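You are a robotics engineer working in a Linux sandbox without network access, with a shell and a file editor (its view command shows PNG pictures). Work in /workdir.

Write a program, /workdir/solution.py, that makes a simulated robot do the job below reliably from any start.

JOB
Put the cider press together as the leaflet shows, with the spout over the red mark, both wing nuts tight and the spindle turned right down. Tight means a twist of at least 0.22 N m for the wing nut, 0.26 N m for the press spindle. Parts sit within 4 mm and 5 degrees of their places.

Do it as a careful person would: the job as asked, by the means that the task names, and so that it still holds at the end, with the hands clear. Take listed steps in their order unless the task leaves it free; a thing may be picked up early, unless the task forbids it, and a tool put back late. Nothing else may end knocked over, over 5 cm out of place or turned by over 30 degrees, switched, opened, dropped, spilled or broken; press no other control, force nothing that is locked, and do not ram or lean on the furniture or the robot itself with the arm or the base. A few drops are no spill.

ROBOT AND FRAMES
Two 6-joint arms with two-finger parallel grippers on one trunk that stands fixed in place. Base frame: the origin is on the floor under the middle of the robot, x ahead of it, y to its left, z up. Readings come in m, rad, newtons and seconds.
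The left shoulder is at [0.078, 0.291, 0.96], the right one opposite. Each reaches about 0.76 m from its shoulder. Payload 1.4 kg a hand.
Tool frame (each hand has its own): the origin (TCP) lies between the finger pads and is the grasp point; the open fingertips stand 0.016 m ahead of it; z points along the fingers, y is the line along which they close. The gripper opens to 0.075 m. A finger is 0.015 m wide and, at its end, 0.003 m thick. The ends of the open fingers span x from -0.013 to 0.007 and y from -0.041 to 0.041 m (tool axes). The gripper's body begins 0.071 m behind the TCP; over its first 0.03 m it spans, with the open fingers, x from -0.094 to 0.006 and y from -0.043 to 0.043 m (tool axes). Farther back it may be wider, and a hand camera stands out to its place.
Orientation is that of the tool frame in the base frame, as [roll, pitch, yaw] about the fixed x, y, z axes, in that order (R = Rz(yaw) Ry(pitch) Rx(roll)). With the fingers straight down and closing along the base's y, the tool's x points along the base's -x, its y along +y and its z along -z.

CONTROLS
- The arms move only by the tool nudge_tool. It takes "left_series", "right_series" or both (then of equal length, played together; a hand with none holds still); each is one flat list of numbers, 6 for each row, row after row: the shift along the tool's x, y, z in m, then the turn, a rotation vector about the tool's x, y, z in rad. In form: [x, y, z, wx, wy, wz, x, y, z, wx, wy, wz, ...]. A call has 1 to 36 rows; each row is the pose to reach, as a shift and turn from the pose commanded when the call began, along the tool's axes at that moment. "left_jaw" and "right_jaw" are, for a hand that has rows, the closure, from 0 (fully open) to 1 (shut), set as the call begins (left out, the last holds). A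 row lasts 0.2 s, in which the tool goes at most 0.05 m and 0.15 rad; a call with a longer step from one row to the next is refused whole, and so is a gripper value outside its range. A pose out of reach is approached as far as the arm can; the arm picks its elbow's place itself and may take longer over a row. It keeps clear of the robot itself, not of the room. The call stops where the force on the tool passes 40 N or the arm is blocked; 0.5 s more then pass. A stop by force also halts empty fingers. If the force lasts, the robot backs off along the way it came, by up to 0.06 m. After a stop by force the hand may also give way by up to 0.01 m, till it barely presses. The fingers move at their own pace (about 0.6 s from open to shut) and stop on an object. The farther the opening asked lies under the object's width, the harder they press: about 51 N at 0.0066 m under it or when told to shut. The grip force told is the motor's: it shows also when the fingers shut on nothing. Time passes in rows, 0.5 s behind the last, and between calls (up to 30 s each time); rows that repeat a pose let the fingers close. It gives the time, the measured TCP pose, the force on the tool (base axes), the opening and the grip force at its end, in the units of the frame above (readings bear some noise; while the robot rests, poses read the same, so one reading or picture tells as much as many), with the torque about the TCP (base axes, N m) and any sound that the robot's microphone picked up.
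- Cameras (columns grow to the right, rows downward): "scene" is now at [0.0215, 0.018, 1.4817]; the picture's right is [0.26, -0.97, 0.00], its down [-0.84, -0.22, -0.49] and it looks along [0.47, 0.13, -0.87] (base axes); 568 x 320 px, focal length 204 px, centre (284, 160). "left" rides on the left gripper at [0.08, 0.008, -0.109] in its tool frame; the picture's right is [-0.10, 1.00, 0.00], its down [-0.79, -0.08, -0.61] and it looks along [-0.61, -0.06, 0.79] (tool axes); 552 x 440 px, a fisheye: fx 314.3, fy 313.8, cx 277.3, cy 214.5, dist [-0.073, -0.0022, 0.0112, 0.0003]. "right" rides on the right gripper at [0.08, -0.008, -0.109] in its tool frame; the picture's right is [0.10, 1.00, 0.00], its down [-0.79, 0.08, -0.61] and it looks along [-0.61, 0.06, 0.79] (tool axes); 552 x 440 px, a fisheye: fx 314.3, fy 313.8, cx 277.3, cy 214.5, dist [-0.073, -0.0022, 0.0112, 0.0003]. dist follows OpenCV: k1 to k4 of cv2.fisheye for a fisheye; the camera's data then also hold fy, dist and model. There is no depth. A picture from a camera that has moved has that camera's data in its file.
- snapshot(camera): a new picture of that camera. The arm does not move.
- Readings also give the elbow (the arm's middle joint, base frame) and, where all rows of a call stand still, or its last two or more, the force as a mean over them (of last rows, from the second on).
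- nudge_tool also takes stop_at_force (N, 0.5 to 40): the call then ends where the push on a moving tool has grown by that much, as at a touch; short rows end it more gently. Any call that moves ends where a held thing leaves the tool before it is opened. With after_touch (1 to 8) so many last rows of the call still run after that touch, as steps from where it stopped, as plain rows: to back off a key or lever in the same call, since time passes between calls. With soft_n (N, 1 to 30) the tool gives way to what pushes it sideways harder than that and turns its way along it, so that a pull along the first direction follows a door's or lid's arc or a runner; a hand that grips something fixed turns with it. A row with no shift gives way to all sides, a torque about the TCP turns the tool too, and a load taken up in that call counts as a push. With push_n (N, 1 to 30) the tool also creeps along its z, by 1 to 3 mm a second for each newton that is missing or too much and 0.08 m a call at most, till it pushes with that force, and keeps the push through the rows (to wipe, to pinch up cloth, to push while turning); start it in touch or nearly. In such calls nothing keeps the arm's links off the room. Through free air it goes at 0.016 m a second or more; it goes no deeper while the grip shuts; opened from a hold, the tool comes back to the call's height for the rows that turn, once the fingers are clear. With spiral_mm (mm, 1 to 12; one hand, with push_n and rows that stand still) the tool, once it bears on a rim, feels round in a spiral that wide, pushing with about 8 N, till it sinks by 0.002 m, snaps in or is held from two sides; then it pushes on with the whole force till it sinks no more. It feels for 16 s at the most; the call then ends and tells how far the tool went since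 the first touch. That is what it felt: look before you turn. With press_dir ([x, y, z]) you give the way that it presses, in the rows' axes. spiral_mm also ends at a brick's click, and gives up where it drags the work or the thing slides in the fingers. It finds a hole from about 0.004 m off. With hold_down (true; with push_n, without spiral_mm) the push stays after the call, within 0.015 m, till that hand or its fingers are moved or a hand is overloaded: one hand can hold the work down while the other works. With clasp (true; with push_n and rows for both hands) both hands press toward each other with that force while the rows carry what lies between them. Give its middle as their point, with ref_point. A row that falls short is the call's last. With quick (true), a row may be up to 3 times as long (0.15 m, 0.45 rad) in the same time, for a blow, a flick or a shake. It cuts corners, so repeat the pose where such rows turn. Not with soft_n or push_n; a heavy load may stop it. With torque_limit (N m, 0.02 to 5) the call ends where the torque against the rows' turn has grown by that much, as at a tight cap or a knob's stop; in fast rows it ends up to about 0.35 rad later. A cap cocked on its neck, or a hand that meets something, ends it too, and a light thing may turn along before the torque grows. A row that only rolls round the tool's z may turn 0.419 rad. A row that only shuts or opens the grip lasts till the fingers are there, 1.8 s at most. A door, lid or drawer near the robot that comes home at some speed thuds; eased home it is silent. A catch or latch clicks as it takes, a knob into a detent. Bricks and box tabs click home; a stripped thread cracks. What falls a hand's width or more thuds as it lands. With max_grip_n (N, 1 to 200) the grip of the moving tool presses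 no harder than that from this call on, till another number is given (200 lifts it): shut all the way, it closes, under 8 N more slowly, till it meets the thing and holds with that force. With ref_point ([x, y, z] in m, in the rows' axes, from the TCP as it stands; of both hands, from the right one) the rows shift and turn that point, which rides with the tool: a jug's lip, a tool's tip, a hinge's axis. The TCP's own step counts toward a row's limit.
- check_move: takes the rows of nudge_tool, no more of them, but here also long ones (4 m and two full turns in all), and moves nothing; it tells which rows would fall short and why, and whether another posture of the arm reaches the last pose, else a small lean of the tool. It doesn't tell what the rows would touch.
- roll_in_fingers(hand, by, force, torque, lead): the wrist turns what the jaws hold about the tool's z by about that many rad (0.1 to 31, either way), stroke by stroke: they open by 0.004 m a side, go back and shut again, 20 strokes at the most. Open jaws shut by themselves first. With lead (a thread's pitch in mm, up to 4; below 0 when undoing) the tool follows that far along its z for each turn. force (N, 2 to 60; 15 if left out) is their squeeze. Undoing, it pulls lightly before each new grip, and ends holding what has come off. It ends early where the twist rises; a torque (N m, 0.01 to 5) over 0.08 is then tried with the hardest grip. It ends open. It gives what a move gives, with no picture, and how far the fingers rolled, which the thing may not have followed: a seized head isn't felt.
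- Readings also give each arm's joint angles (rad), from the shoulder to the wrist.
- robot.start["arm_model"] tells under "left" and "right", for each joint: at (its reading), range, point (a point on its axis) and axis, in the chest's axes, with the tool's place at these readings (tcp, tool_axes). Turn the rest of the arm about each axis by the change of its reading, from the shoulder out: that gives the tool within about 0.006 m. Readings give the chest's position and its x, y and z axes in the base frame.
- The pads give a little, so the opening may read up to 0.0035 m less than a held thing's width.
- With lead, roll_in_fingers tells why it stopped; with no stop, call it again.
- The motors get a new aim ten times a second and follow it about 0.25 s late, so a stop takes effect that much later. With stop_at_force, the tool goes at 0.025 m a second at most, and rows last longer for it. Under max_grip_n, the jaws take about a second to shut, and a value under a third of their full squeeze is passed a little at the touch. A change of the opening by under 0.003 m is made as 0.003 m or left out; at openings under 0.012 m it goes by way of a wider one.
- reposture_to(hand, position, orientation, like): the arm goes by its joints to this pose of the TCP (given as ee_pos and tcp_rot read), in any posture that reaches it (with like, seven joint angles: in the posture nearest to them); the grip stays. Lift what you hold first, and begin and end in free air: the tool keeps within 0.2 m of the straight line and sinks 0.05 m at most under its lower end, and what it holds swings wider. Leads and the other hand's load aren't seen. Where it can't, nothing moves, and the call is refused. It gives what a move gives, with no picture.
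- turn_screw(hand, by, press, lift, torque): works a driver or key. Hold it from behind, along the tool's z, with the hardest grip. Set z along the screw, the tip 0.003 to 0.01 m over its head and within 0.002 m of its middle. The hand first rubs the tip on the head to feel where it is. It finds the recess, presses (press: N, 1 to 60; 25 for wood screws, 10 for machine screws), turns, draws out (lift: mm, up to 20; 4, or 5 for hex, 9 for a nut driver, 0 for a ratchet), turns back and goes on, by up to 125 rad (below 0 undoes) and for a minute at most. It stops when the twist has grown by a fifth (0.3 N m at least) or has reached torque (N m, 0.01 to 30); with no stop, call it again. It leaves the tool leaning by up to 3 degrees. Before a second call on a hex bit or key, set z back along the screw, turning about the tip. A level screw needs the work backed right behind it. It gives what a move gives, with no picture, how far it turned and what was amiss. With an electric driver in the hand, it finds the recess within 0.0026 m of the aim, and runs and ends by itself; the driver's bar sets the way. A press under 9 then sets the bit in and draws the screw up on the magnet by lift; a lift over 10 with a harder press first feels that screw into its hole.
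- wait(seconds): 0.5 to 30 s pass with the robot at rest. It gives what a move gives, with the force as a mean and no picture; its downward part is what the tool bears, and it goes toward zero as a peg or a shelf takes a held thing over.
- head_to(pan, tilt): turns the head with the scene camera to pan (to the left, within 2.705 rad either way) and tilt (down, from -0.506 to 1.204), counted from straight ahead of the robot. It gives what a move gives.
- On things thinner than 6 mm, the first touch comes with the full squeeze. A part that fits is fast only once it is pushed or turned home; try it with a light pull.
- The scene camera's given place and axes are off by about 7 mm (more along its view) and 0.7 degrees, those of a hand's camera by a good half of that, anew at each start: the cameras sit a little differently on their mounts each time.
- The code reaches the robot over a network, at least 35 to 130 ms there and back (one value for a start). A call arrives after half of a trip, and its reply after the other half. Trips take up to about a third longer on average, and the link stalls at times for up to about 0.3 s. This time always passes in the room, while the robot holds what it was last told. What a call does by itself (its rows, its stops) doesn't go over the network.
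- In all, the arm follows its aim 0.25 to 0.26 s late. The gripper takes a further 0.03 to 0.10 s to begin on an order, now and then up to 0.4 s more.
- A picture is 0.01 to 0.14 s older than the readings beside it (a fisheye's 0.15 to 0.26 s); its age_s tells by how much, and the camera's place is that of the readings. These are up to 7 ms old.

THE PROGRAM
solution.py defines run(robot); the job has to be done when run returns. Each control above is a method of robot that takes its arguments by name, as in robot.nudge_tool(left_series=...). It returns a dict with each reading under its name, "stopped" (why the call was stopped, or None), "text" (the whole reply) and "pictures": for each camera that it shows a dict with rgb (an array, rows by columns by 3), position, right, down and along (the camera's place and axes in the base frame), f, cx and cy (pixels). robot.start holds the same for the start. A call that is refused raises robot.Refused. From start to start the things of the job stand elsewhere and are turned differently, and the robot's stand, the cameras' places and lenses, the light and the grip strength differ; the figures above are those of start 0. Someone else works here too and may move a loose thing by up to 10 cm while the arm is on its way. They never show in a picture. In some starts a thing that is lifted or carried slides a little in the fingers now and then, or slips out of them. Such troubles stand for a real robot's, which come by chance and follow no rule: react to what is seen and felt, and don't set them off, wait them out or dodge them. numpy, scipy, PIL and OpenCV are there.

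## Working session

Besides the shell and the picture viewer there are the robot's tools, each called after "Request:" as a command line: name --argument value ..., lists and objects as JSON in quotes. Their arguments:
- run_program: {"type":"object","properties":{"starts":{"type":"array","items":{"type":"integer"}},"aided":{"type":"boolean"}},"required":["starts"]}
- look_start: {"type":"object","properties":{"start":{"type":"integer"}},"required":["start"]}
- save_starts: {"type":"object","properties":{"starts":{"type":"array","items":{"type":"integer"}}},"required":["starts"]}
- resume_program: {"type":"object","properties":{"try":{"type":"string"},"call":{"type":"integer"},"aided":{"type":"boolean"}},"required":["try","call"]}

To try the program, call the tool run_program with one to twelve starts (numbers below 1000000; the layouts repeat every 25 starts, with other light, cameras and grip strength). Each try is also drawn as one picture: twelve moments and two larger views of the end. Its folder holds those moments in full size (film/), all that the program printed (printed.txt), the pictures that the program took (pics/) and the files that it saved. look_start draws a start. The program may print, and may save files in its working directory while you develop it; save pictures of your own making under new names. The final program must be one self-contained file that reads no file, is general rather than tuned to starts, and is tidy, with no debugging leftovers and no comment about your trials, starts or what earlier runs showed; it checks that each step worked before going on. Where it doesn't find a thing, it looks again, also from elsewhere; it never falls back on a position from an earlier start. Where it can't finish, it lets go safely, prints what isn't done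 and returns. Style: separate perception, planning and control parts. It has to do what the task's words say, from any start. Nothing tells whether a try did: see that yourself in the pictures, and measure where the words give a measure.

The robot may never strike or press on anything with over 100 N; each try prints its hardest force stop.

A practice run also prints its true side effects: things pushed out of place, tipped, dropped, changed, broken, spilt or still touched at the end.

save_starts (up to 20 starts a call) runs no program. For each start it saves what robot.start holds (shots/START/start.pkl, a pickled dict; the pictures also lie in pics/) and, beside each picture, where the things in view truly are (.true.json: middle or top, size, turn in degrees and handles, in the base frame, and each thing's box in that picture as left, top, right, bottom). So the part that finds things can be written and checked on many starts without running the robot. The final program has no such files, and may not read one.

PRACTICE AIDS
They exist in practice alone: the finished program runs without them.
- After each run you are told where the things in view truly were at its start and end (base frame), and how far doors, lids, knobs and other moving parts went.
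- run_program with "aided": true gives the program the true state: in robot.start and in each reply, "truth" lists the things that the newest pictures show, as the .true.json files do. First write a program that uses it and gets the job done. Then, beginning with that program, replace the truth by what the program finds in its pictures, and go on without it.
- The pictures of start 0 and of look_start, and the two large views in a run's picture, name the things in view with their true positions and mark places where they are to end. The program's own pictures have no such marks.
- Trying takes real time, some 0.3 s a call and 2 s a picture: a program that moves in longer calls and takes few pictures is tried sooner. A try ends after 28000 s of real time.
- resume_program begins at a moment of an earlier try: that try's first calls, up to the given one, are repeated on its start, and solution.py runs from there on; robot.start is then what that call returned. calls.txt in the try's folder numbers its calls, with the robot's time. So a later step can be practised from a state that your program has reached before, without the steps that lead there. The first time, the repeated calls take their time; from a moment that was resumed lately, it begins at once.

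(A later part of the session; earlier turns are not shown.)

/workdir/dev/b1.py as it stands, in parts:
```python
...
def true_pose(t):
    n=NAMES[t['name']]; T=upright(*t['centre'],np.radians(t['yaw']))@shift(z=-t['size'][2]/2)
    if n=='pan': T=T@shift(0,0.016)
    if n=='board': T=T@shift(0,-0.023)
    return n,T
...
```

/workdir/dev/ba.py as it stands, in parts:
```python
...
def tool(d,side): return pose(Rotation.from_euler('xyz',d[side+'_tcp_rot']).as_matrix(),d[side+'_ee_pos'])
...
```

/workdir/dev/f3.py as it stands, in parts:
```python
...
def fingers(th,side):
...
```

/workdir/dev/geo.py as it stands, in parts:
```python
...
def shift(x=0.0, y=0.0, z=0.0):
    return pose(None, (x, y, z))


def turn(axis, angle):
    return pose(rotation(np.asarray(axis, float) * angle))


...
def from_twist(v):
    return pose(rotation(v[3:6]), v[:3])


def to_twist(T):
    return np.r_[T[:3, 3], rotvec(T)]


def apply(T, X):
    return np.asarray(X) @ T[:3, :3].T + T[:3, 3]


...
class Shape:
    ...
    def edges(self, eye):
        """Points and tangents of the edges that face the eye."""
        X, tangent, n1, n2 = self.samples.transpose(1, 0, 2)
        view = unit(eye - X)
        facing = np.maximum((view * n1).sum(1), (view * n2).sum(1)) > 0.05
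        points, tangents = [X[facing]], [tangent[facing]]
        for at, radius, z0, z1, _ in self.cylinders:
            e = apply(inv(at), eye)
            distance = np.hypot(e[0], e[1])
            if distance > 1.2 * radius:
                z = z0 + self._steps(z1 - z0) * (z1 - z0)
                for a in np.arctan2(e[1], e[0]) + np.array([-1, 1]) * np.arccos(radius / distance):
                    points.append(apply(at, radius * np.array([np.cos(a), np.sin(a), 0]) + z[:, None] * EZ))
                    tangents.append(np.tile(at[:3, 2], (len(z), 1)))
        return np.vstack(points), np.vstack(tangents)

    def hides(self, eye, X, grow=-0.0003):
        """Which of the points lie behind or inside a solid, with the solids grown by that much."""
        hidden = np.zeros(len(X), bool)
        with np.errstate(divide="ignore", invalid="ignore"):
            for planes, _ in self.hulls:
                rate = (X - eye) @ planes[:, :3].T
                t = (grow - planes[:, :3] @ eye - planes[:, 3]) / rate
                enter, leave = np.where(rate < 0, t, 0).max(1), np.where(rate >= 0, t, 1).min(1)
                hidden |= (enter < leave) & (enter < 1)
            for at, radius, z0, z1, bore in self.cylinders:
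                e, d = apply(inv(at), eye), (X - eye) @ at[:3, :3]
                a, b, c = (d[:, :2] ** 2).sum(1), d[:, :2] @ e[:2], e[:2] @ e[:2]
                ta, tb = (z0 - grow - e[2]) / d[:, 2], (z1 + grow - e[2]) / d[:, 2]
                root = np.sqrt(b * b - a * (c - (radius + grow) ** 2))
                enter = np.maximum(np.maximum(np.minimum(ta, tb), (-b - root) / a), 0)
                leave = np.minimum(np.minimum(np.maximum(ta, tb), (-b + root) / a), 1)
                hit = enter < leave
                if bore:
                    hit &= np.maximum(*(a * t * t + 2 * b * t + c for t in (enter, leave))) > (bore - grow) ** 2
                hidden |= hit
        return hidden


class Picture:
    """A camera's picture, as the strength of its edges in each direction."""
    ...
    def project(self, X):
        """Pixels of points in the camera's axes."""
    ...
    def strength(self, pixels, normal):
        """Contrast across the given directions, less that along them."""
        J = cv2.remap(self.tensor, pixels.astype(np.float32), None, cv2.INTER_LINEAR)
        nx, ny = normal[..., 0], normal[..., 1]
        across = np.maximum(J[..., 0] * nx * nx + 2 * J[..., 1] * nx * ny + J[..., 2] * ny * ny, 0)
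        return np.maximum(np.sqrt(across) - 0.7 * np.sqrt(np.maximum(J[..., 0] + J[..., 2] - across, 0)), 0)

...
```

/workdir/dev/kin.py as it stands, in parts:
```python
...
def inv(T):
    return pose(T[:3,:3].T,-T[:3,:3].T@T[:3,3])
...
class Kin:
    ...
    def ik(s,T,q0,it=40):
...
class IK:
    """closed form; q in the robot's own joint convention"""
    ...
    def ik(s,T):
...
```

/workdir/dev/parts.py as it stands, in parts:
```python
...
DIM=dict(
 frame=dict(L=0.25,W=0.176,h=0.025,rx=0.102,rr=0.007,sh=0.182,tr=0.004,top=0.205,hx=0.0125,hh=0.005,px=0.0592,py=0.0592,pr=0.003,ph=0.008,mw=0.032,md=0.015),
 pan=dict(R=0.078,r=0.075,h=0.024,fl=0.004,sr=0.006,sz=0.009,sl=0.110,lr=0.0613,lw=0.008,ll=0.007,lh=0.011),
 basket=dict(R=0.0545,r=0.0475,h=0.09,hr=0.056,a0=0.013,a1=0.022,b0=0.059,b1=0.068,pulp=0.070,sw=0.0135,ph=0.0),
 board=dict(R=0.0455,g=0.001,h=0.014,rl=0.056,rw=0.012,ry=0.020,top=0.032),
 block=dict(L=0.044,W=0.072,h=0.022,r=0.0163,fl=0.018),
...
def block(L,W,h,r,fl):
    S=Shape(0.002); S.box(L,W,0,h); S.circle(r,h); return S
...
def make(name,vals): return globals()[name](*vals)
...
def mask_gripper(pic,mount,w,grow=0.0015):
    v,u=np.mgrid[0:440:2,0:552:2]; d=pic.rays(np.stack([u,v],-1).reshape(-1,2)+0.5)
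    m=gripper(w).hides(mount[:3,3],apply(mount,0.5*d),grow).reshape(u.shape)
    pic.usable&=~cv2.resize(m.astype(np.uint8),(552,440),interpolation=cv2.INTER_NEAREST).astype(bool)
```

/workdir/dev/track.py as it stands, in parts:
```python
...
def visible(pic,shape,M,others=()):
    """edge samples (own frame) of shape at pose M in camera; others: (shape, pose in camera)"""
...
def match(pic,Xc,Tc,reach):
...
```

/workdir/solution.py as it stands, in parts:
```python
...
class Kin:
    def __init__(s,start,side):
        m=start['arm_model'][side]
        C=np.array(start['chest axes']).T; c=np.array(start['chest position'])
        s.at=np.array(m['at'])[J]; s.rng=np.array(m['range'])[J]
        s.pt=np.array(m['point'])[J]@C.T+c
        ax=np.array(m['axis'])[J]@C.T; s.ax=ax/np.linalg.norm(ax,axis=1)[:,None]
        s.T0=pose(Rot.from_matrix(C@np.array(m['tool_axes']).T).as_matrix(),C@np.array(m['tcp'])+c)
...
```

View /workdir/view/a.png

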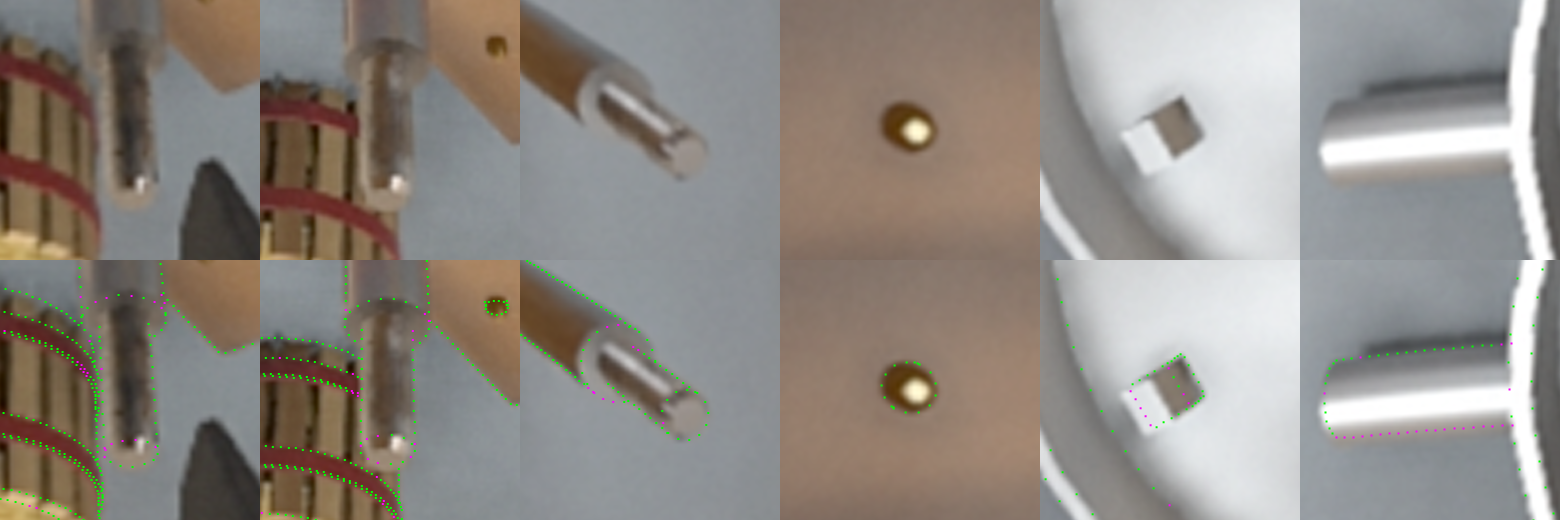

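```bash
cd /workdir
cat > dev/c1.py <<'E'
import sys; sys.path.insert(0,'/workdir/dev')
from b1 import *
from kin import IK
L=pickle.load(open('/workdir/runs/005_start1/log.pkl','rb'))+pickle.load(open('/workdir/runs/006_start1/log.pkl','rb'))
things,mounts,Cs,sd,dims,lens=pickle.load(open('/workdir/dev/b2.pkl','rb'))
np.set_printoptions(precision=2,suppress=True,linewidth=170)
for side in ('right','left'):
    I=IK(side)
    for i,(tag,c,d) in enumerate(L):
        if c!=side or sd[i,:3].max()>0.0008: continue
        E=Cs[i]@inv(mounts[c]); R=tool(d['read'],c)
        q=I.ik(R)[0]; dq=I.ik(E)[0]-q
        print(i,c[0],q,'dq',np.degrees(dq),'tool',1000*to_twist(inv(R)@E)[:3],np.degrees(to_twist(inv(R)@E)[3:]))
E
python3 dev/c1.py
```

```text
0 r [0.03 0.3  2.35 0.49 1.57 0.03] dq [ 0.4  -0.59  0.26  0.12  1.12  2.03] tool [ 0.54 -0.16 -1.6 ] [ 1.11 -0.27  1.63]
2 r [-0.12  0.02  2.71  0.13  1.16 -0.95] dq [-0.16 -0.61  0.29  0.37  1.27  1.57] tool [ 3.85  0.27 -2.27] [0.79 1.05 1.74]
4 r [0.47 0.32 2.24 0.59 1.57 1.06] dq [ 0.61 -0.44  0.35 -0.07  1.71  2.3 ] tool [-1.25 -0.43  0.24] [ 0.65 -1.59  1.69]
5 r [0.47 0.6  1.87 1.03 1.4  0.44] dq [ 0.2  -0.42  0.25 -0.41  1.8   2.36] tool [-2.34 -1.77 -0.01] [ 1.44 -1.31  2.08]
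6 r [0.4  0.88 1.29 0.97 1.57 0.41] dq [ 0.43 -0.37  0.52 -0.12  1.61  2.08] tool [ 0.79 -0.42 -0.26] [ 1.48 -0.64  1.65]
7 r [0.34 0.94 1.23 0.97 1.57 0.05] dq [ 0.26 -0.44  0.64 -0.22  1.43  1.97] tool [ 1.31 -0.81 -0.73] [ 1.42 -0.11  1.72]
8 r [0.44 1.29 0.56 1.53 1.46 0.4 ] dq [ 0.27 -0.46  0.7  -0.78  1.66  2.02] tool [-2.26 -0.54  0.28] [ 1.36 -1.17  1.71]
9 r [0.61 1.16 0.75 1.21 1.57 0.59] dq [ 0.32 -0.18  0.63 -0.19  1.58  2.04] tool [ 0.39 -0.95  1.65] [ 1.43 -0.69  1.72]
10 r [0.71 0.85 1.36 0.92 1.58 0.68] dq [ 0.39 -0.05  0.4  -0.03  1.71  2.11] tool [ 0.34 -1.48  1.79] [ 1.5  -0.87  1.72]
11 r [0.58 1.36 0.33 1.27 1.67 0.56] dq [ 0.21 -0.79  1.86 -0.77  1.62  2.36] tool [-0.02 -1.42  1.28] [ 1.48 -0.64  2.12]
12 r [ 0.54  1.04  0.98  0.95  1.38 -0.45] dq [ 0.29 -0.25  0.74 -0.06  1.77  1.89] tool [3.94 0.27 0.43] [1.36 1.15 1.68]
22 r [0.48 1.28 0.61 0.6  1.57 0.  ] dq [ 0.14 -0.9   2.08 -0.75  1.57  1.77] tool [ 3.85 -1.66 -0.43] [1.49 0.41 1.65]
25 r [0.76 0.61 1.31 0.74 1.57 0.01] dq [ 0.41 -0.58  1.49 -0.57  1.64  1.76] tool [4.89 0.06 0.64] [1.46 0.31 1.4 ]
26 r [ 0.84  0.85  0.65  1.19  1.57 -0.  ] dq [ 0.31 -1.77  3.7  -1.73  1.74  1.87] tool [ 4.43 -0.79  0.4 ] [1.61 0.17 1.59]
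27 r [0.87 0.85 0.64 1.04 1.57 0.  ] dq [ 0.38 -0.83  2.04 -0.61  1.66  1.77] tool [4.56 0.21 0.81] [1.46 0.58 1.45]
28 r [ 1.05  0.86  0.66  0.96  1.66 -1.11] dq [ 0.36 -0.11  1.13 -0.19  1.82  1.81] tool [3.28 5.2  1.93] [0.01 1.79 1.44]
30 r [0.98 0.79 0.64 1.12 1.62 0.1 ] dq [ 0.72 -1.28  2.99 -1.14  1.93  1.99] tool [5.31 2.14 0.93] [1.58 0.35 1.36]
34 r [0.83 0.66 0.81 1.44 1.32 1.02] dq [ 0.54 -0.6   1.08 -0.42  2.03  2.16] tool [-0.26 -1.32  2.04] [ 1.11 -1.56  1.66]
14 l [-0.64  0.63  1.47  1.04  1.58 -0.64] dq [-0.76  1.   -1.66  1.69 -1.54  3.17] tool [ 0.4  -2.02 -0.13] [ 1.85 -0.05 -3.94]
15 l [-0.5   0.74  1.54  0.86  1.57 -1.2 ] dq [-0.51  1.39 -2.44  2.41 -1.04  3.58] tool [ 0.18 -1.87  0.41] [ 1.65 -0.42 -4.09]
16 l [-0.65  0.83  1.37  0.93  1.57 -0.15] dq [-0.08  1.3  -2.2   2.18 -1.11  3.57] tool [-0.59 -5.38 -0.2 ] [ 1.26  1.13 -3.66]
17 l [-0.45  0.87  0.72  1.52  1.57 -0.1 ] dq [-0.65  1.38 -2.67  2.28 -1.12  3.12] tool [ 1.48 -0.97 -1.37] [ 1.18  0.89 -3.78]
18 l [-0.56  0.45  1.66  0.78  1.41 -0.58] dq [-0.51  0.96 -1.19  1.55 -1.17  3.55] tool [ 1.47 -3.38  0.96] [ 1.53  0.49 -4.27]
19 l [-0.1   0.11  1.6   1.43  1.57  0.25] dq [-0.93  0.05 -0.69  1.41 -0.53  3.11] tool [ 2.25  0.92 -3.46] [ 0.29  0.88 -4.04]
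20 l [-0.07  0.11  2.12  0.9   1.57  0.28] dq [-0.97  0.17 -0.77  1.35 -0.46  2.94] tool [ 0.22  0.62 -3.  ] [ 0.22  0.85 -3.91]
38 l [-0.08  1.    0.66  1.1   1.57 -0.  ] dq [-0.41  0.6  -1.27  1.89 -0.6   3.4 ] tool [ 3.84 -0.54 -1.17] [ 0.42  1.23 -3.79]
40 l [-0.15  0.87  1.03  0.95  1.59 -0.73] dq [-0.81  1.02 -1.91  2.33 -0.95  3.38] tool [ 5.23 -1.46  0.17] [ 1.49  0.63 -4.15]
41 l [ 0.18  0.49  1.13  1.44  1.57 -0.  ] dq [-0.57  0.16 -0.59  1.44 -0.22  3.25] tool [ 3.74  0.46 -2.33] [ 0.15  1.01 -3.83]
42 l [0.2  0.49 1.69 0.95 1.57 0.  ] dq [-0.85  0.18 -0.8   1.53 -0.19  3.1 ] tool [ 2.03  2.04 -2.86] [ 0.16  0.92 -3.95]
43 l [0.22 0.25 2.26 0.33 1.57 0.  ] dq [-1.12  0.21 -0.41  1.31 -0.37  2.81] tool [ 3.03  2.73 -0.88] [ 0.02  1.11 -3.88]
44 l [-0.1   0.34  1.43  1.27  1.58  0.  ] dq [-0.85  0.25 -0.9   1.59 -0.63  3.06] tool [ 2.69  0.83 -3.13] [ 0.53  0.95 -3.91]
45 l [0.41 0.44 1.06 1.44 1.42 0.55] dq [-0.35  0.25 -0.53  1.69  0.35  3.37] tool [ 2.29  2.5  -1.6 ] [-1.09  0.89 -3.91]
47 l [ 0.34  0.66  0.81  1.42  1.86 -1.31] dq [-1.07  0.31 -0.98  1.58 -0.88  2.78] tool [ 7.27 -4.9   0.65] [ 1.29 -0.27 -3.53]
48 l [-0.14  0.62  0.77  1.4   1.41 -0.7 ] dq [-0.91  1.36 -2.7   2.8  -0.73  3.13] tool [ 5.4  -0.87 -2.4 ] [ 1.14  0.75 -4.21]
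49 l [ 0.43  0.66  0.7   1.36  1.49 -0.91] dq [-0.62 -0.08  0.2   1.29 -0.46  2.98] tool [ 6.8  -4.98 -0.83] [ 1.18  0.69 -3.68]
50 l [ 0.42  0.58  0.92  1.43  1.53 -1.38] dq [-0.79  0.86 -1.64  2.3  -0.63  2.81] tool [ 4.9  -5.83 -0.81] [ 1.55 -0.14 -3.64]
51 l [-0.08  0.11  1.53  1.37  1.52  0.57] dq [-0.45  0.17 -0.8   1.7  -0.13  3.33] tool [ 2.01  0.81 -3.44] [-0.53  0.91 -3.83]
53 l [ 0.4   0.81  0.62  1.4   1.76 -1.19] dq [-0.8   0.82 -1.76  2.18 -0.73  2.88] tool [ 6.24 -4.67  0.31] [ 1.44  0.08 -3.4 ]
54 l [ 0.38  0.7   0.69  1.44  1.56 -0.22] dq [-0.39 -0.49  0.94  0.84  0.    3.12] tool [ 6.88 -0.88 -1.02] [ 0.14  1.29 -3.51]
55 l [-0.12  0.51  0.91  1.46  1.5  -0.37] dq [-0.89  0.76 -1.61  2.06 -0.79  3.13] tool [ 4.22 -0.01 -2.43] [ 0.92  0.89 -4.08]
56 l [ 0.53  0.29  1.34  1.44  1.62 -0.47] dq [-0.7  -0.51  0.48  0.93 -0.    3.2 ] tool [ 7.33 -1.78 -1.48] [ 0.36  0.86 -3.86]
58 l [ 0.03  0.66  0.84  1.45  1.34 -0.07] dq [-0.79  0.37 -0.94  1.72 -0.2   3.31] tool [ 3.67  1.81 -3.3 ] [ 0.1   0.93 -4.33]
```

```bash
cd /workdir; cat > dev/c2.py <<'E'
import sys; sys.path.insert(0,'/workdir/dev')
from b1 import *
from kin import IK
from scipy.optimize import least_squares
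np.set_printoptions(precision=2,suppress=True,linewidth=170)
def chain(side,q,geo=np.zeros(4)):
    sg=1 if side=='left' else -1
    T1=shift(0.06,0.3*sg,0.96)@turn(EZ,-sg*q[0])
    T2=T1@shift(0.02)@turn(EY,q[1]); T3=T2@shift(z=0.264+geo[0])@turn(EY,q[2]); T4=T3@shift(-0.06+geo[1],0,0.245+geo[2])@turn(EY,q[3])
    T5=T4@shift(z=0.0739+geo[3])@turn(EX,-sg*(q[4]-np.pi/2)); T6=T5@turn(EZ,-sg*q[5])
    return [T1,T2,T3,T4,T5,T6,T6@shift(0.044,0,0.1663)]
def torques(side,q):
    F=chain(side,q); sg=1 if side=='left' else -1
    ms=[(1,1.47,(0,0,0.13)),(2,0.98,(-0.05,0,0.12)),(3,0.47,(0,0,0.055)),(4,0.4,(0,0,0)),(5,0.6,(0.01,0,0.07))]
    ax=[-sg*EZ,EY,EY,EY,-sg*EX,-sg*EZ]
    return np.array([sum((F[j][:3,:3]@ax[j])@np.cross(apply(F[k],c)-F[j][:3,3],-9.81*m*EZ) for k,m,c in ms if k>=j) for j in range(6)])
def info(p,C,things,S):
    H=np.zeros((6,6))
    for n,T in things:
        M=inv(C)@T
        if np.linalg.norm(M[:3,3])>0.5: continue
        X,t=visible(p,S[n],M)
        if len(X)<5: continue
        Xc=apply(M,X); px,nn,off,w=match(p,Xc,t@M[:3,:3].T,1.5)
        J=np.stack([((p.project(apply(inv(from_twist(1e-6*e)),Xc))-px)*nn).sum(1)/1e-6 for e in np.eye(6)],1)
        H+=J.T@(J*(w/(1+(off/0.5)**2)**2)[:,None])/0.6**2/4
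    return H
if __name__=='__main__':
  L=pickle.load(open('/workdir/runs/005_start1/log.pkl','rb'))+pickle.load(open('/workdir/runs/006_start1/log.pkl','rb'))
  things,mounts,Cs,sd,dims,lens=pickle.load(open('/workdir/dev/b2.pkl','rb'))
  S={n:make(n,tuple(dims[n].values())) for n in dims}
  for side in ('right','left'):
    D=[]
    for i,(tag,c,d) in enumerate(L):
        if c!=side: continue
        p=Picture(d['pictures'][c]); mask_gripper(p,mounts[c],0.075)
        H=info(p,Cs[i],things,S); cov=np.linalg.inv(H+1e-3*np.eye(6))+np.diag([0.0002]*3+[0.0005]*3)**2
        R=tool(d['read'],c); q=IK(side).ik(R)[0]
        D.append((i,q,torques(side,q),np.linalg.cholesky(np.linalg.inv(cov)).T,R,np.array(d['read'][side+'_force'])))
    print(side,'fk check',np.abs(chain(side,D[3][1])[-1]-D[3][4]).max())
    groups={'off':[0.03]*6,'tool':[0.003]*3+[0.007]*3,'sag':[0.003]*3+[0.01]*3,'base':[0.003]*3+[0.01]*3,'geo':[0.002]*4,'gain':[0.01]*6}
    for use in (['off'],['off','tool'],['off','tool','sag'],['off','tool','sag','base'],['off','tool','sag','geo'],['off','tool','sag','gain'],list(groups)):
        sig=np.concatenate([groups[g] for g in use])
        def unpack(y):
            x=y*sig; P={g:np.zeros(len(groups[g])) for g in groups}; k=0
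            for g in use: P[g]=x[k:k+len(groups[g])]; k+=len(groups[g])
            return P
        def pred(P,q,tau): return shift(0.06,0.3*(1 if side=='left' else -1),0.96)@from_twist(P['base'])@shift(-0.06,-0.3*(1 if side=='left' else -1),-0.96)@chain(side,q+P['off']+P['sag']*tau+P['gain']*(q-[0,0.6,1.3,1,1.57,0]),P['geo'])[-1]@from_twist(P['tool'])
        def res(y):
            P=unpack(y); return np.concatenate([W@to_twist(inv(Cs[i])@pred(P,q,tau)@mounts[side]) for i,q,tau,W,R,F in D]+[y])
        r=least_squares(res,np.zeros(len(sig))); P=unpack(r.x)
        e=np.array([to_twist(inv(Cs[i]@inv(mounts[side]))@pred(P,q,tau)) for i,q,tau,W,R,F in D if sd[i,:3].max()<0.0008])
        print(use,'chi',round(float(np.sqrt((r.fun**2).mean())),2),'rms mm',1000*np.sqrt((e[:,:3]**2).mean(0)),'deg',np.degrees(np.sqrt((e[:,3:]**2).mean(0))))
        if len(use) in (3,6): print('    ',{g:1000*P[g] for g in use})
E
time python3 dev/c2.py
```

```text
right fk check 1.1102230246251565e-16
['off'] chi 4.7 rms mm [1.84 1.17 0.94] deg [0.23 0.54 0.2 ]
['off', 'tool'] chi 3.84 rms mm [1.42 1.05 0.82] deg [0.22 0.41 0.2 ]
['off', 'tool', 'sag'] chi 2.94 rms mm [0.89 0.95 0.87] deg [0.16 0.21 0.21]
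     {'off': array([ 3.59, -4.19, -6.66, -3.24, 26.14, 31.37]), 'tool': array([ 0.88,  0.7 , -0.72, -0.4 , -0.39,  1.54]), 'sag': array([-0.  ,  0.28,  2.74,  9.91,  8.39,  3.95])}
['off', 'tool', 'sag', 'base'] chi 2.01 rms mm [0.59 0.72 0.49] deg [0.09 0.17 0.15]
['off', 'tool', 'sag', 'geo'] chi 2.83 rms mm [0.86 1.01 0.76] deg [0.16 0.21 0.21]
['off', 'tool', 'sag', 'gain'] chi 2.7 rms mm [0.84 0.92 0.73] deg [0.15 0.2  0.18]
['off', 'tool', 'sag', 'base', 'geo', 'gain'] chi 1.89 rms mm [0.61 0.72 0.42] deg [0.08 0.15 0.14]
     {'off': array([ 4.93, -3.44, -5.39,  0.93, 19.65, 34.64]), 'tool': array([ 1.46,  0.26, -1.47, -1.42,  0.59,  1.82]), 'sag': array([-0.  ,  0.99,  1.79,  7.94, 25.36,  7.01]), 'base': array([  0.92,  -0.01,  -1.83,  -3.24, -13.77,   0.55]), 'geo': array([-0.09, -0.08, -0.14,  0.26]), 'gain': array([-0.71,  1.72,  4.41,  0.71,  0.9 , -0.7 ])}
left fk check 3.3306690738754696e-16
['off'] chi 5.72 rms mm [1.82 1.93 0.89] deg [0.42 0.28 0.18]
['off', 'tool'] chi 5.47 rms mm [1.85 1.76 0.85] deg [0.39 0.22 0.18]
['off', 'tool', 'sag'] chi 5.22 rms mm [1.7  1.78 0.93] deg [0.39 0.19 0.18]
     {'off': array([ -6.54,  20.02, -24.98,  32.39,  -3.95,  58.36]), 'tool': array([ 0.81,  0.79,  0.1 ,  3.39, -4.16, -3.37]), 'sag': array([  0.  ,  -0.75,  -0.08,   9.12,  18.1 , -28.26])}
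['off', 'tool', 'sag', 'base'] chi 2.15 rms mm [0.65 0.64 0.45] deg [0.1  0.15 0.14]
['off', 'tool', 'sag', 'geo'] chi 5.1 rms mm [1.56 1.84 0.83] deg [0.39 0.17 0.18]
['off', 'tool', 'sag', 'gain'] chi 4.64 rms mm [1.18 1.48 0.69] deg [0.36 0.22 0.29]
['off', 'tool', 'sag', 'base', 'geo', 'gain'] chi 1.98 rms mm [0.59 0.65 0.41] deg [0.08 0.14 0.14]
     {'off': array([ -0.35,   7.56, -21.9 ,  27.44,  -9.33,  63.43]), 'tool': array([ 1.55,  0.41,  2.25, -2.08, -6.38, -3.55]), 'sag': array([ 0.  ,  1.76,  3.14, 10.82, -6.01, -6.55]), 'base': array([  3.73,   4.72,   0.13,   0.35, -22.26,   0.03]), 'geo': array([-0.3 , -0.91,  0.06, -1.58]), 'gain': array([  0.64,  -7.33,   3.19,   1.29, -22.84,  -1.52])}
real	0m18.296s
user	0m22.832s
sys	0m0.620s
```

```bash
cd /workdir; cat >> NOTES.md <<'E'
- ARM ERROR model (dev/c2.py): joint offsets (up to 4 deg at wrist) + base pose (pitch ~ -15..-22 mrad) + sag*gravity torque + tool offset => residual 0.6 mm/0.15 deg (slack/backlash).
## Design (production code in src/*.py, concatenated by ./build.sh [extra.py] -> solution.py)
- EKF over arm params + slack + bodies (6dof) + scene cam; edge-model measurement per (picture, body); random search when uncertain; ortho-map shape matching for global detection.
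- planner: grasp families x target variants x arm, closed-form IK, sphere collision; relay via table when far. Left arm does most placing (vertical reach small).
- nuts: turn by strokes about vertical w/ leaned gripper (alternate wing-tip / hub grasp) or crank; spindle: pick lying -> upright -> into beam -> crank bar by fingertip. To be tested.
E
mkdir -p src; cat > src/00_geometry.py <<'E'
import itertools

import cv2
import numpy as np
from scipy.spatial import ConvexHull
from scipy.spatial.transform import Rotation

TABLE = 0.74
EX, EY, EZ = np.eye(3)
DEG = np.pi / 180


class Trouble(Exception):
    """A step didn't work out."""


# ======================================================================== geometry
# Poses are 4 x 4 matrices; all helpers also take stacks of them.

def pose(R=np.eye(3), p=(0, 0, 0)):
    R, p = np.asarray(R), np.asarray(p)
    T = np.zeros(np.broadcast_shapes(R.shape[:-2], p.shape[:-1]) + (4, 4))
    T[..., :3, :3], T[..., :3, 3], T[..., 3, 3] = R, p, 1
    return T


def shift(x=0.0, y=0.0, z=0.0):
    return pose(p=np.stack(np.broadcast_arrays(x, y, z), -1))


def rotation(vector):
    vector = np.array(vector, float)
    return Rotation.from_rotvec(vector.reshape(-1, 3)).as_matrix().reshape(vector.shape + (3,))


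def turn(axis, angle):
    return pose(rotation(np.multiply.outer(angle, axis)))


def upright(x, y, z, yaw):
    return shift(x, y, z) @ turn(EZ, yaw)


def inv(T):
    R = np.swapaxes(T[..., :3, :3], -1, -2)
    return pose(R, -(R @ T[..., :3, 3:])[..., 0])


def from_twist(v):
    v = np.asarray(v, float)
    return pose(rotation(v[..., 3:]), v[..., :3])


def to_twist(T):
    w = Rotation.from_matrix(T[..., :3, :3].reshape(-1, 3, 3)).as_rotvec()
    return np.concatenate([T[..., :3, 3], w.reshape(T.shape[:-2] + (3,))], -1)


def adjoint(T):
    R = T[:3, :3]
    return np.block([[R, np.cross(T[:3, 3], R.T).T], [np.zeros((3, 3)), R]])


def apply(T, X):
    moved = np.asarray(X) @ np.swapaxes(T[..., :3, :3], -1, -2)
    return moved + (T[:3, 3] if T.ndim == 2 else T[..., None, :3, 3])


def norm(v):
    return np.sqrt((np.asarray(v) ** 2).sum(-1))


def unit(v):
    return v / (norm(v)[..., None] + 1e-12)


def wrap(angle, period=2 * np.pi):
    return (angle + period / 2) % period - period / 2


def yaw_of(T):
    return np.arctan2(T[..., 1, 0], T[..., 0, 0])


def tilt_of(T):
    return np.arccos(np.clip(T[..., 2, 2], -1, 1))


def matrix_root(covariance):
    values, vectors = np.linalg.eigh(covariance)
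    return vectors * np.sqrt(np.maximum(values, 0))


class Shape:
    """A rigid model: edges to match in pictures, and solids that hide things and stand in the way."""

    def __init__(self, spacing):
        self.spacing = spacing
        self.samples = np.zeros((0, 4, 3))      # point, tangent and the normals of the two faces
        self.hulls, self.cylinders = [], []

    def _add(self, *columns):
        self.samples = np.vstack([self.samples, np.stack(np.broadcast_arrays(*columns), 1)])

    def _steps(self, length):
        count = max(2, int(round(length / self.spacing)))
        return (np.arange(count) + 0.5) / count

    def line(self, a, b, n1, n2=None):
        a, b = np.asarray(a, float), np.asarray(b, float)
        self._add(a + self._steps(norm(b - a))[:, None] * (b - a), unit(b - a), n1, n1 if n2 is None else n2)

    def circle(self, radius, z, up=1, out=0, at=np.eye(4), span=(0, 2 * np.pi)):
        """An edge between a face that looks up (1) or down (-1) and one that looks out (1) or in (-1); 0 for none."""
        a = span[0] + self._steps(max(radius * (span[1] - span[0]), 10 * self.spacing)) * (span[1] - span[0])
        radial = np.stack([np.cos(a), np.sin(a), 0 * a], 1)
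        n1, n2 = (up * EZ if up else out * radial), (out * radial if out else up * EZ)
        R = at[:3, :3].T
        self._add(apply(at, radius * radial + z * EZ), np.cross(EZ, radial) @ R, n1 @ R, n2 @ R)

    def hull(self, points, edges=True):
        hull = ConvexHull(points)
        self.hulls.append(np.unique(hull.equations.round(7), axis=0))
        normals = hull.equations[:, :3]
        for i, neighbours in enumerate(hull.neighbors if edges else []):
            for corner, j in enumerate(neighbours):
                if j > i and normals[i] @ normals[j] < 0.95:
                    self.line(*hull.points[np.delete(hull.simplices[i], corner)], normals[i], normals[j])

    def prism(self, polygon, z0, z1, at=np.eye(4), edges=True):
        self.hull(apply(at, [(x, y, z) for x, y in polygon for z in (z0, z1)]), edges)

    def box(self, length, width, z0, z1, at=np.eye(4), edges=True):
        self.prism([(i * length / 2, j * width / 2) for i in (-1, 1) for j in (-1, 1)], z0, z1, at, edges)

    def cylinder(self, radius, z0, z1, at=np.eye(4), bore=0.0, ends=(True, True), outline=True):
        self.cylinders.append((at, inv(at), radius, z0, z1, bore, outline))
        for z, up, shown in zip((z0, z1), (-1, 1), ends):
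            if shown:
                self.circle(radius, z, up, 1, at)
            if shown and bore:
                self.circle(bore, z, up, 0, at)

    def edges(self, eye):
        """Points and tangents of the edges that face the eye."""
        X, tangent, n1, n2 = self.samples.transpose(1, 0, 2)
        view = unit(eye - X)
        facing = np.maximum((view * n1).sum(1), (view * n2).sum(1)) > 0.05
        points, tangents = [X[facing]], [tangent[facing]]
        for at, back, radius, z0, z1, _, outline in self.cylinders:
            e = apply(back, eye)
            if outline and norm(e[:2]) > 1.2 * radius:
                z = z0 + self._steps(z1 - z0) * (z1 - z0)
                for a in np.arctan2(e[1], e[0]) + np.array([-1, 1]) * np.arccos(radius / norm(e[:2])):
                    points.append(apply(at, radius * np.array([np.cos(a), np.sin(a), 0]) + z[:, None] * EZ))
                    tangents.append(np.tile(at[:3, 2], (len(z), 1)))
        return np.vstack(points), np.vstack(tangents)

    def hides(self, eye, X, grow=-0.0003):
        """Which of the points lie behind or inside a solid, with the solids grown by that much."""
        hidden = np.zeros(len(X), bool)
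        with np.errstate(divide="ignore", invalid="ignore"):
            for planes in self.hulls:
                rate = (X - eye) @ planes[:, :3].T
                t = (grow - planes[:, :3] @ eye - planes[:, 3]) / rate
                enter, leave = np.where(rate < 0, t, 0).max(1), np.where(rate >= 0, t, 1).min(1)
                hidden |= (enter < leave) & (enter < 1)
            for at, back, radius, z0, z1, bore, _ in self.cylinders:
                e, d = apply(back, eye), (X - eye) @ at[:3, :3]
                a, b, c = (d[:, :2] ** 2).sum(1), d[:, :2] @ e[:2], e[:2] @ e[:2]
                ta, tb = (z0 - grow - e[2]) / d[:, 2], (z1 + grow - e[2]) / d[:, 2]
                root = np.sqrt(b * b - a * (c - (radius + grow) ** 2))
                enter = np.maximum(np.maximum(np.minimum(ta, tb), (-b - root) / a), 0)
                leave = np.minimum(np.minimum(np.maximum(ta, tb), (-b + root) / a), 1)
                hit = enter < leave
                if bore:
                    hit &= np.maximum(*(a * t * t + 2 * b * t + c for t in (enter, leave))) > (bore - grow) ** 2
                hidden |= hit
        return hidden

    def distance(self, X):
        """How far the points are from the solids, at the least; negative inside."""
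        least = np.full(len(X), np.inf)
        for planes in self.hulls:
            least = np.minimum(least, (planes[:, :3] @ X.T + planes[:, 3:]).max(0))
        for _, back, radius, z0, z1, bore, _ in self.cylinders:
            P = apply(back, X)
            r = np.hypot(P[:, 0], P[:, 1])
            side, end = np.maximum(r - radius, bore - r if bore else -1), np.maximum(P[:, 2] - z1, z0 - P[:, 2])
            least = np.minimum(least, np.where((side > 0) & (end > 0), np.hypot(side, end), np.maximum(side, end)))
        return least

    def finish(self):
        """Notes the model's extent."""
        points = self.samples[:, 0]
        self.middle = (points.min(0) + points.max(0)) / 2
        self.radius = norm(points - self.middle).max() + 0.002
        return self
E
cat > src/10_models.py <<'E'


# ======================================================================== models
# Each part has its origin in the middle of its underside, with z up.

BASE_TOP, ROD_X, SHOULDER, ROD_TOP = 0.025, 0.102, 0.182, 0.208
PAN_FLOOR, PAN_RIM, PAN_TOP = 0.004, 0.0763, 0.024
BASKET_RIM, PULP, BASKET_TOP = 0.051, 0.070, 0.090
RIB_Y, BOARD_TOP = 0.020, 0.032
RECESS, BLOCK_TOP, PAD_TOP, BEAM_TOP = 0.018, 0.022, 0.022, 0.018
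HUB_FOOT, BAR_Z, SPINDLE_TOP = 0.056, 0.069, 0.082


def frame_shape():
    """The rods stand on the x axis; the red mark is at the -y edge."""
    S = Shape(0.004)
    S.box(0.25, 0.1756, 0, BASE_TOP)
    S.spacing = 0.002
    for s in (-1, 1):
        at = shift(s * ROD_X)
        S.prism([(0.0122 * np.cos(a), 0.0122 * np.sin(a)) for a in np.arange(6) * np.pi / 3], BASE_TOP, 0.030, at)
        S.cylinder(0.0068, 0.030, SHOULDER, at, ends=(False, True))
        S.cylinder(0.004, SHOULDER, ROD_TOP - 0.0014, at, ends=(False, True))
        for t in (-1, 1):
            S.cylinder(0.0042, BASE_TOP, BASE_TOP + 0.0045, shift(s * 0.0592, t * 0.0592), ends=(False, True))
        S.line((s * 0.016, -0.0878, BASE_TOP), (s * 0.016, -0.0726, BASE_TOP), EZ)
    S.line((-0.016, -0.0726, BASE_TOP), (0.016, -0.0726, BASE_TOP), EZ)
    return S


def pan_shape():
    """The spout points along -y."""
    S = Shape(0.005)
    S.cylinder(0.0778, 0, PAN_TOP, bore=0.0747)
    S.cylinder(0.0747, 0, PAN_FLOOR, ends=(False, False), outline=False)
    S.circle(0.0747, PAN_FLOOR, 0, -1)
    S.spacing = 0.0015
    for a in np.pi / 4 + np.arange(4) * np.pi / 2:
        S.box(0.0072, 0.008, PAN_FLOOR, 0.0112, turn(EZ, a) @ shift(0.0614))
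    S.cylinder(0.0063, 0.078, 0.110, shift(z=0.0085) @ turn(EX, np.pi / 2), ends=(False, True))
    return S


def basket_shape():
    S = Shape(0.004)
    S.cylinder(0.0545, 0, BASKET_TOP - 0.0004, bore=0.0473)
    S.cylinder(0.0473, 0, PULP, ends=(False, False), outline=False)
    S.circle(0.0473, PULP, 0, -1)
    for z0, z1 in ((0.0127, 0.0217), (0.059, 0.068)):
        S.cylinder(0.0561, z0, z1, bore=0.0545)
    return S


def board_shape():
    """The origin is the middle of the whole round; the board lies on the +y side of it."""
    S = Shape(0.002)
    radius, gap, top = 0.0452, 0.0012, 0.0137
    a0 = np.arcsin(gap / radius)
    x = radius * np.cos(a0)
    S.prism([(radius * np.cos(a), radius * np.sin(a)) for a in np.linspace(a0, np.pi - a0, 13)], 0, top, edges=False)
    for z, s in ((0, -1), (top, 1)):
        S.circle(radius, z, s, 1, span=(a0, np.pi - a0))
        S.line((-x, gap, z), (x, gap, z), s * EZ, -EY)
        S.line((s * x, gap, 0), (s * x, gap, top), s * EX, -EY)
    S.box(0.0557, 0.0116, top, BOARD_TOP - 0.0003, shift(0, RIB_Y))
    return S


def block_shape():
    S = Shape(0.002)
    S.box(0.0438, 0.0718, 0, BLOCK_TOP - 0.0003)
    S.circle(0.0163, BLOCK_TOP - 0.0003)
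    return S


def pad_shape():
    S = Shape(0.0015)
    S.cylinder(0.0148, 0, 0.0197)
    S.circle(0.0129, PAD_TOP)
    return S


def beam_shape():
    S = Shape(0.004)
    S.box(0.24, 0.0317, 0, BEAM_TOP - 0.0003)
    S.spacing = 0.0015
    for x, radius in ((-ROD_X, 0.0045), (ROD_X, 0.0045), (0, 0.0117), (0, 0.0072)):
        S.circle(radius, BEAM_TOP - 0.0003, at=shift(x))
    return S


def nut_shape():
    """The wings lie along x."""
    S = Shape(0.001)
    S.cylinder(0.0089, 0, 0.0098)
    S.circle(0.0041, 0.0098)
    wing = [(0.0062, 0.002), (0.0089, 0.002), (0.0199, 0.0112), (0.0199, 0.0198), (0.012, 0.0198), (0.0062, 0.0098)]
    for s in (-1, 1):
        S.prism([(s * x, z) for x, z in wing], -0.0025, 0.0025, turn(EX, np.pi / 2))
    return S


def spindle_shape():
    """The origin is the tip; the bar lies along x."""
    S = Shape(0.0015)
    S.cylinder(0.006, 0, HUB_FOOT, ends=(True, False))
    S.cylinder(0.013, HUB_FOOT, SPINDLE_TOP - 0.002)
    S.circle(0.011, SPINDLE_TOP)
    for s in (-1, 1):
        S.cylinder(0.0045, 0.013, 0.038, shift(z=BAR_Z) @ turn(EY, s * np.pi / 2), ends=(False, True))
    return S


def rest_shape():
    S = Shape(0.003)
    S.box(0.09, 0.06, 0, 0.0338)
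    S.circle(0.0074, 0.0338)
    return S


def leaflet_shape():
    """The origin is the middle of the sheet's foot; the sheet leans back along +y."""
    S = Shape(0.008)
    corners = np.array([(-0.21, 0, 0.002), (0.21, 0, 0.002), (0.21, 0.134, 0.265), (-0.21, 0.134, 0.265)])
    for a, b in zip(corners, np.roll(corners, 1, 0)):
        S.line(a, b, unit(np.array([0, -0.265, 0.134])))
    S.hull(np.vstack([corners, [(-0.21, 0.193, 0), (0.21, 0.193, 0)]]), edges=False)
    return S


SHAPES = {kind: make().finish() for kind, make in dict(
    frame=frame_shape, pan=pan_shape, basket=basket_shape, board=board_shape, block=block_shape, pad=pad_shape,
    beam=beam_shape, nut=nut_shape, spindle=spindle_shape, rest=rest_shape, leaflet=leaflet_shape).items()}

OPEN = 0.075


def finger_outline(side, eye):
    """The open fingers as the hand's camera sees them."""
    S = Shape(0.0015)
    inner = [(-0.0314, 0, -0.018), (-0.0139, 0, 0.008), (-0.0052, 0, 0.016), (0.0053, 0, 0.016), (0.0053, 0.0027, 0.016)]
    for finger, thickness in ((-1, (0.0066, 0.0128, 0.0215, 0.0252)), (1, (0.007, 0.0133, 0.022, 0.0268))):
        outer = [(0.0032, y, z) for y, z in zip(thickness, (0, -0.02, -0.04, -0.052))]
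        points = (np.array(inner + outer) + OPEN / 2 * EY) * [1, finger if side == "right" else -finger, 1]
        for a, b in zip(points, points[1:]):
            S.line(a, b, unit(eye - a))
    return S.finish()


def gripper_shape(opening):
    S = Shape(0.01)
    waist = [(-0.02, 0, 0), (0.0055, 0, 0), (0.004, 0.007, 0), (-0.02, 0.005, 0)]
    tip = [(x, y, 0.016) for x in (-0.0052, 0.0053) for y in (0, 0.003)] + [(-0.0139, 0, 0.008)]
    root = [(-0.07, 0, -0.065), (0.006, 0, -0.065), (0.004, 0.023, -0.04), (0.004, 0.029, -0.065), (-0.07, 0.027, -0.065)]
    for s, points in itertools.product((-1, 1), (waist + tip, waist + root)):
        S.hull((np.array(points) + opening / 2 * EY) * [1, s, 1], edges=False)
    S.box(0.1, 0.13, -0.2, -0.055, shift(-0.044), edges=False)
    return S


def hand_balls(opening):
    """Balls (x, y, z, radius) that fill the hand, in the tool's axes."""
    finger = [(0.0138, 0.0022, (-0.004, 0.003)), (0.007, 0.003, (-0.011, -0.004, 0.003)),
              (-0.003, 0.004, (-0.018, -0.008, 0.002)), (-0.014, 0.006, (-0.024, -0.012, 0)),
              (-0.028, 0.009, (-0.032, -0.017, -0.003)), (-0.044, 0.012, (-0.04, -0.023, -0.006)),
              (-0.061, 0.014, (-0.056, -0.032, -0.008))]
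    balls = [(x, s * (opening / 2 + r), z, r) for z, r, xs in finger for x in xs for s in (-1, 1)]
    balls += [(x, y, -0.085, 0.021) for x in (-0.076, -0.044, -0.012) for y in (-0.03, 0, 0.03)]
    balls += [(-0.044, 0, -0.12, 0.036), (-0.044, 0, -0.166, 0.042), (0.09, 0, -0.12, 0.027)]
    return np.array(balls + [(x, 0, -0.135, 0.014) for x in (0.005, 0.03, 0.055)])


class Kinematics:
    """One arm: the ideal chain of its readings, and the true one, whose faults are learnt from pictures."""

    LOW = np.array([-2.583, -1.536, 0.035, -1.536, 0.035, -2.059])
    HIGH = np.array([3.019, 2.059, 3.054, 1.536, 3.107, 2.059])
    MASSES = ((1, 1.47, (0, 0, 0.13)), (2, 0.98, (-0.05, 0, 0.12)), (3, 0.47, (0, 0, 0.055)),
              (4, 0.4, (0, 0, 0)), (5, 0.6, (0.01, 0, 0.07)))
    # joint offsets, joint sag per N m, place of the base, place of the tool, and the slack in the joints
    FAULT_SPREAD = np.r_[0.015, 0.02, 0.025, 0.035, 0.035, 0.045, 0, 0.002, 0.003, 0.01, 0.015, 0.01,
                         [0.004] * 3, 0.012, 0.02, 0.005, [0.0012] * 3, [0.005] * 3,
                         0.001, 0.0008, 0.001, 0.002, 0.002, 0.003]
    SLACK = slice(24, 30)

    def __init__(self, side):
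        self.sign = 1 if side == "left" else -1
        self.base = np.array([0.06, 0.3 * self.sign, 0.96])
        self.axes = np.array([-self.sign * EZ, EY, EY, EY, -self.sign * EX, -self.sign * EZ])
        self.faults = np.zeros(len(self.FAULT_SPREAD))

    def chain(self, q):
        """The six links' frames and the tool's."""
        angles = np.asarray(q) - [0, 0, 0, 0, np.pi / 2, 0]
        steps = (self.base, (0.02, 0, 0), (0, 0, 0.264), (-0.06, 0, 0.245), (0, 0, 0.0739), (0, 0, 0))
        frames = [np.eye(4)]
        for i, step in enumerate(steps):
            frames.append(frames[-1] @ pose(rotation(angles[..., i, None] * self.axes[i]), step))
        return frames[1:] + [frames[-1] @ shift(0.044, 0, 0.1663)]

    def gravity(self, q):
        frames = self.chain(q)
        weights = [(k, -9.81 * mass * EZ, (frames[k] @ np.r_[centre, 1])[..., :3]) for k, mass, centre in self.MASSES]
        return np.stack([(frames[j][..., :3, :3] @ self.axes[j] * sum(
            np.cross(centre - frames[j][..., :3, 3], force) for k, force, centre in weights if k >= j)).sum(-1)
            for j in range(6)], -1)

    def true_chain(self, q, faults=None):
        f = self.faults if faults is None else faults
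        stand = pose(p=self.base) @ from_twist(f[..., 12:18]) @ pose(p=-self.base)
        frames = self.chain(q + f[..., :6] + f[..., 6:12] * self.gravity(q) + f[..., self.SLACK])
        return [stand @ F for F in frames[:-1]] + [stand @ frames[-1] @ from_twist(f[..., 18:24])]

    def ideal_joints(self, T):
        """Joint angles for ideal tool poses, and how far they are from the limits (negative: out of reach)."""
        x, z = T[..., :3, 0], T[..., :3, 2]
        wrist = T[..., :3, 3] - 0.044 * x - 0.1663 * z - self.base
        bearing = np.arctan2(wrist[..., 1], wrist[..., 0])
        out = np.stack([np.cos(bearing), np.sin(bearing), 0 * bearing], -1)
        pitch = wrap(np.arctan2((z * out).sum(-1), z[..., 2]) - 2.6) + 2.6
        ahead = out * np.cos(pitch)[..., None] - EZ * np.sin(pitch)[..., None]
        u = norm(wrist[..., :2]) - 0.02 - 0.0739 * np.sin(pitch)
        w = wrist[..., 2] - 0.0739 * np.cos(pitch)
        upper, fore = 0.264, np.hypot(0.245, 0.06)
        stretch = (u * u + w * w - upper ** 2 - fore ** 2) / (2 * upper * fore)
        bend = np.arccos(np.clip(stretch, -1, 1))
        shoulder = np.arctan2(u, w) - np.arctan2(fore * np.sin(bend), upper + fore * np.cos(bend))
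        elbow = bend + np.arctan2(0.06, 0.245)
        q = np.stack([-self.sign * bearing, shoulder, elbow, pitch - shoulder - elbow,
                      np.arccos(np.clip(-self.sign * (z * np.cross(EZ, out)).sum(-1), -1, 1)),
                      -self.sign * np.arctan2((np.cross(ahead, x) * z).sum(-1), (ahead * x).sum(-1))], -1)
        return q, np.minimum(np.minimum(q - self.LOW, self.HIGH - q).min(-1), 3 * (0.99 - stretch))

    def joints(self, T, rounds=3):
        """Joint readings at which the tool truly has these poses, and their distance from the limits."""
        aim = T
        for _ in range(rounds):
            q, _ = self.ideal_joints(aim)
            aim = T @ inv(self.true_chain(q)[-1]) @ self.chain(q)[-1]
        return self.ideal_joints(aim)
E
cat > src/20_perception.py <<'E'


# ======================================================================== perception

class Picture:
    """A camera's picture, with the strength of its edges in each direction."""

    def __init__(self, data):
        self.rgb = np.ascontiguousarray(data["rgb"])
        self.focal = np.array([data["f"], data.get("fy", data["f"])], float)
        self.centre = np.array([data["cx"], data["cy"]], float)
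        self.dist = np.asarray(data["dist"], float) if data.get("model") == "fisheye" else None
        axes = np.array([data["right"], data["down"], data["along"]], float).T
        self.given = pose(Rotation.from_matrix(axes).as_matrix(), data["position"])
        image = cv2.GaussianBlur(self.rgb.astype(np.float32), (0, 0), 0.6)
        level = cv2.GaussianBlur(image.mean(2), (0, 0), 6) + 25
        gx, gy = (cv2.Scharr(image, cv2.CV_32F, *d) / (32 * level[..., None]) for d in ((1, 0), (0, 1)))
        self.sharp = np.dstack([(gx * gx).mean(2), (gx * gy).mean(2), (gy * gy).mean(2)])
        self.soft = 2 * cv2.GaussianBlur(self.sharp, (0, 0), 1.5)
        self.usable = np.zeros(level.shape, bool)
        self.usable[3:-3, 3:-3] = True
        if self.dist is not None:
            v, u = np.indices(level.shape)
            self.usable &= np.hypot(u - self.centre[0], v - self.centre[1]) < 0.93 * self.focal[0]

    def project(self, X):
        """Pixels of points given in the camera's axes."""
        if self.dist is None:
            return X[..., :2] / np.maximum(X[..., 2:], 1e-3) * self.focal + self.centre
        r = np.hypot(X[..., 0], X[..., 1]) + 1e-9
        angle = np.minimum(np.arctan2(r, X[..., 2]), 1.6)
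        a2, k = angle * angle, self.dist
        scale = angle * (1 + a2 * (k[0] + a2 * (k[1] + a2 * (k[2] + a2 * k[3])))) / r
        return X[..., :2] * scale[..., None] * self.focal + self.centre

    def rays(self, pixels):
        xy = (np.asarray(pixels, float) - self.centre) / self.focal
        if self.dist is not None:
            xy = cv2.fisheye.undistortPoints(xy.reshape(-1, 1, 2), np.eye(3), self.dist).reshape(xy.shape)
        return unit(np.concatenate([xy, np.ones_like(xy[..., :1])], -1))

    def leave_out(self, shape, eye_pose, grow):
        """Bars the pixels that a shape covers; eye_pose is the camera's pose in the shape's axes."""
        height, width = self.usable.shape
        v, u = np.mgrid[0:height:2, 0:width:2] + 0.5
        far = apply(eye_pose, self.rays(np.stack([u, v], -1).reshape(-1, 2)))
        covered = shape.hides(eye_pose[:3, 3], far, grow).reshape(u.shape)
        self.usable &= ~covered.repeat(2, 0).repeat(2, 1)[:height, :width]

    def shows(self, pixels):
        u, v = np.rint(pixels[..., 0]).astype(int), np.rint(pixels[..., 1]).astype(int)
        return self.usable[np.clip(v, 0, self.usable.shape[0] - 1), np.clip(u, 0, self.usable.shape[1] - 1)]

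    def strength(self, pixels, normal, soft=False):
        """Contrast across the given directions, less that along them."""
        J = cv2.remap(self.soft if soft else self.sharp, pixels.astype(np.float32), None, cv2.INTER_LINEAR)
        nx, ny = normal[..., 0].astype(np.float32), normal[..., 1].astype(np.float32)
        across = np.maximum(J[..., 0] * nx * nx + 2 * J[..., 1] * nx * ny + J[..., 2] * ny * ny, 0)
        return np.maximum(np.sqrt(across) - 0.7 * np.sqrt(np.maximum(J[..., 0] + J[..., 2] - across, 0)), 0)

    def normals(self, X, tangent):
        pixels = self.project(X)
        along = unit(self.project(X + 1e-4 * tangent) - pixels)
        return pixels, np.stack([-along[..., 1], along[..., 0]], -1)


class Outline:
    """The edges of a shape that a picture should show when the shape has about the pose M in the camera's axes."""

    def __init__(self, picture, shape, M, others=()):
        self.picture, self.shape = picture, shape
        eye = inv(M)[:3, 3]
        X, tangent = shape.edges(eye)
        seen = picture.shows(picture.project(apply(M, X)))
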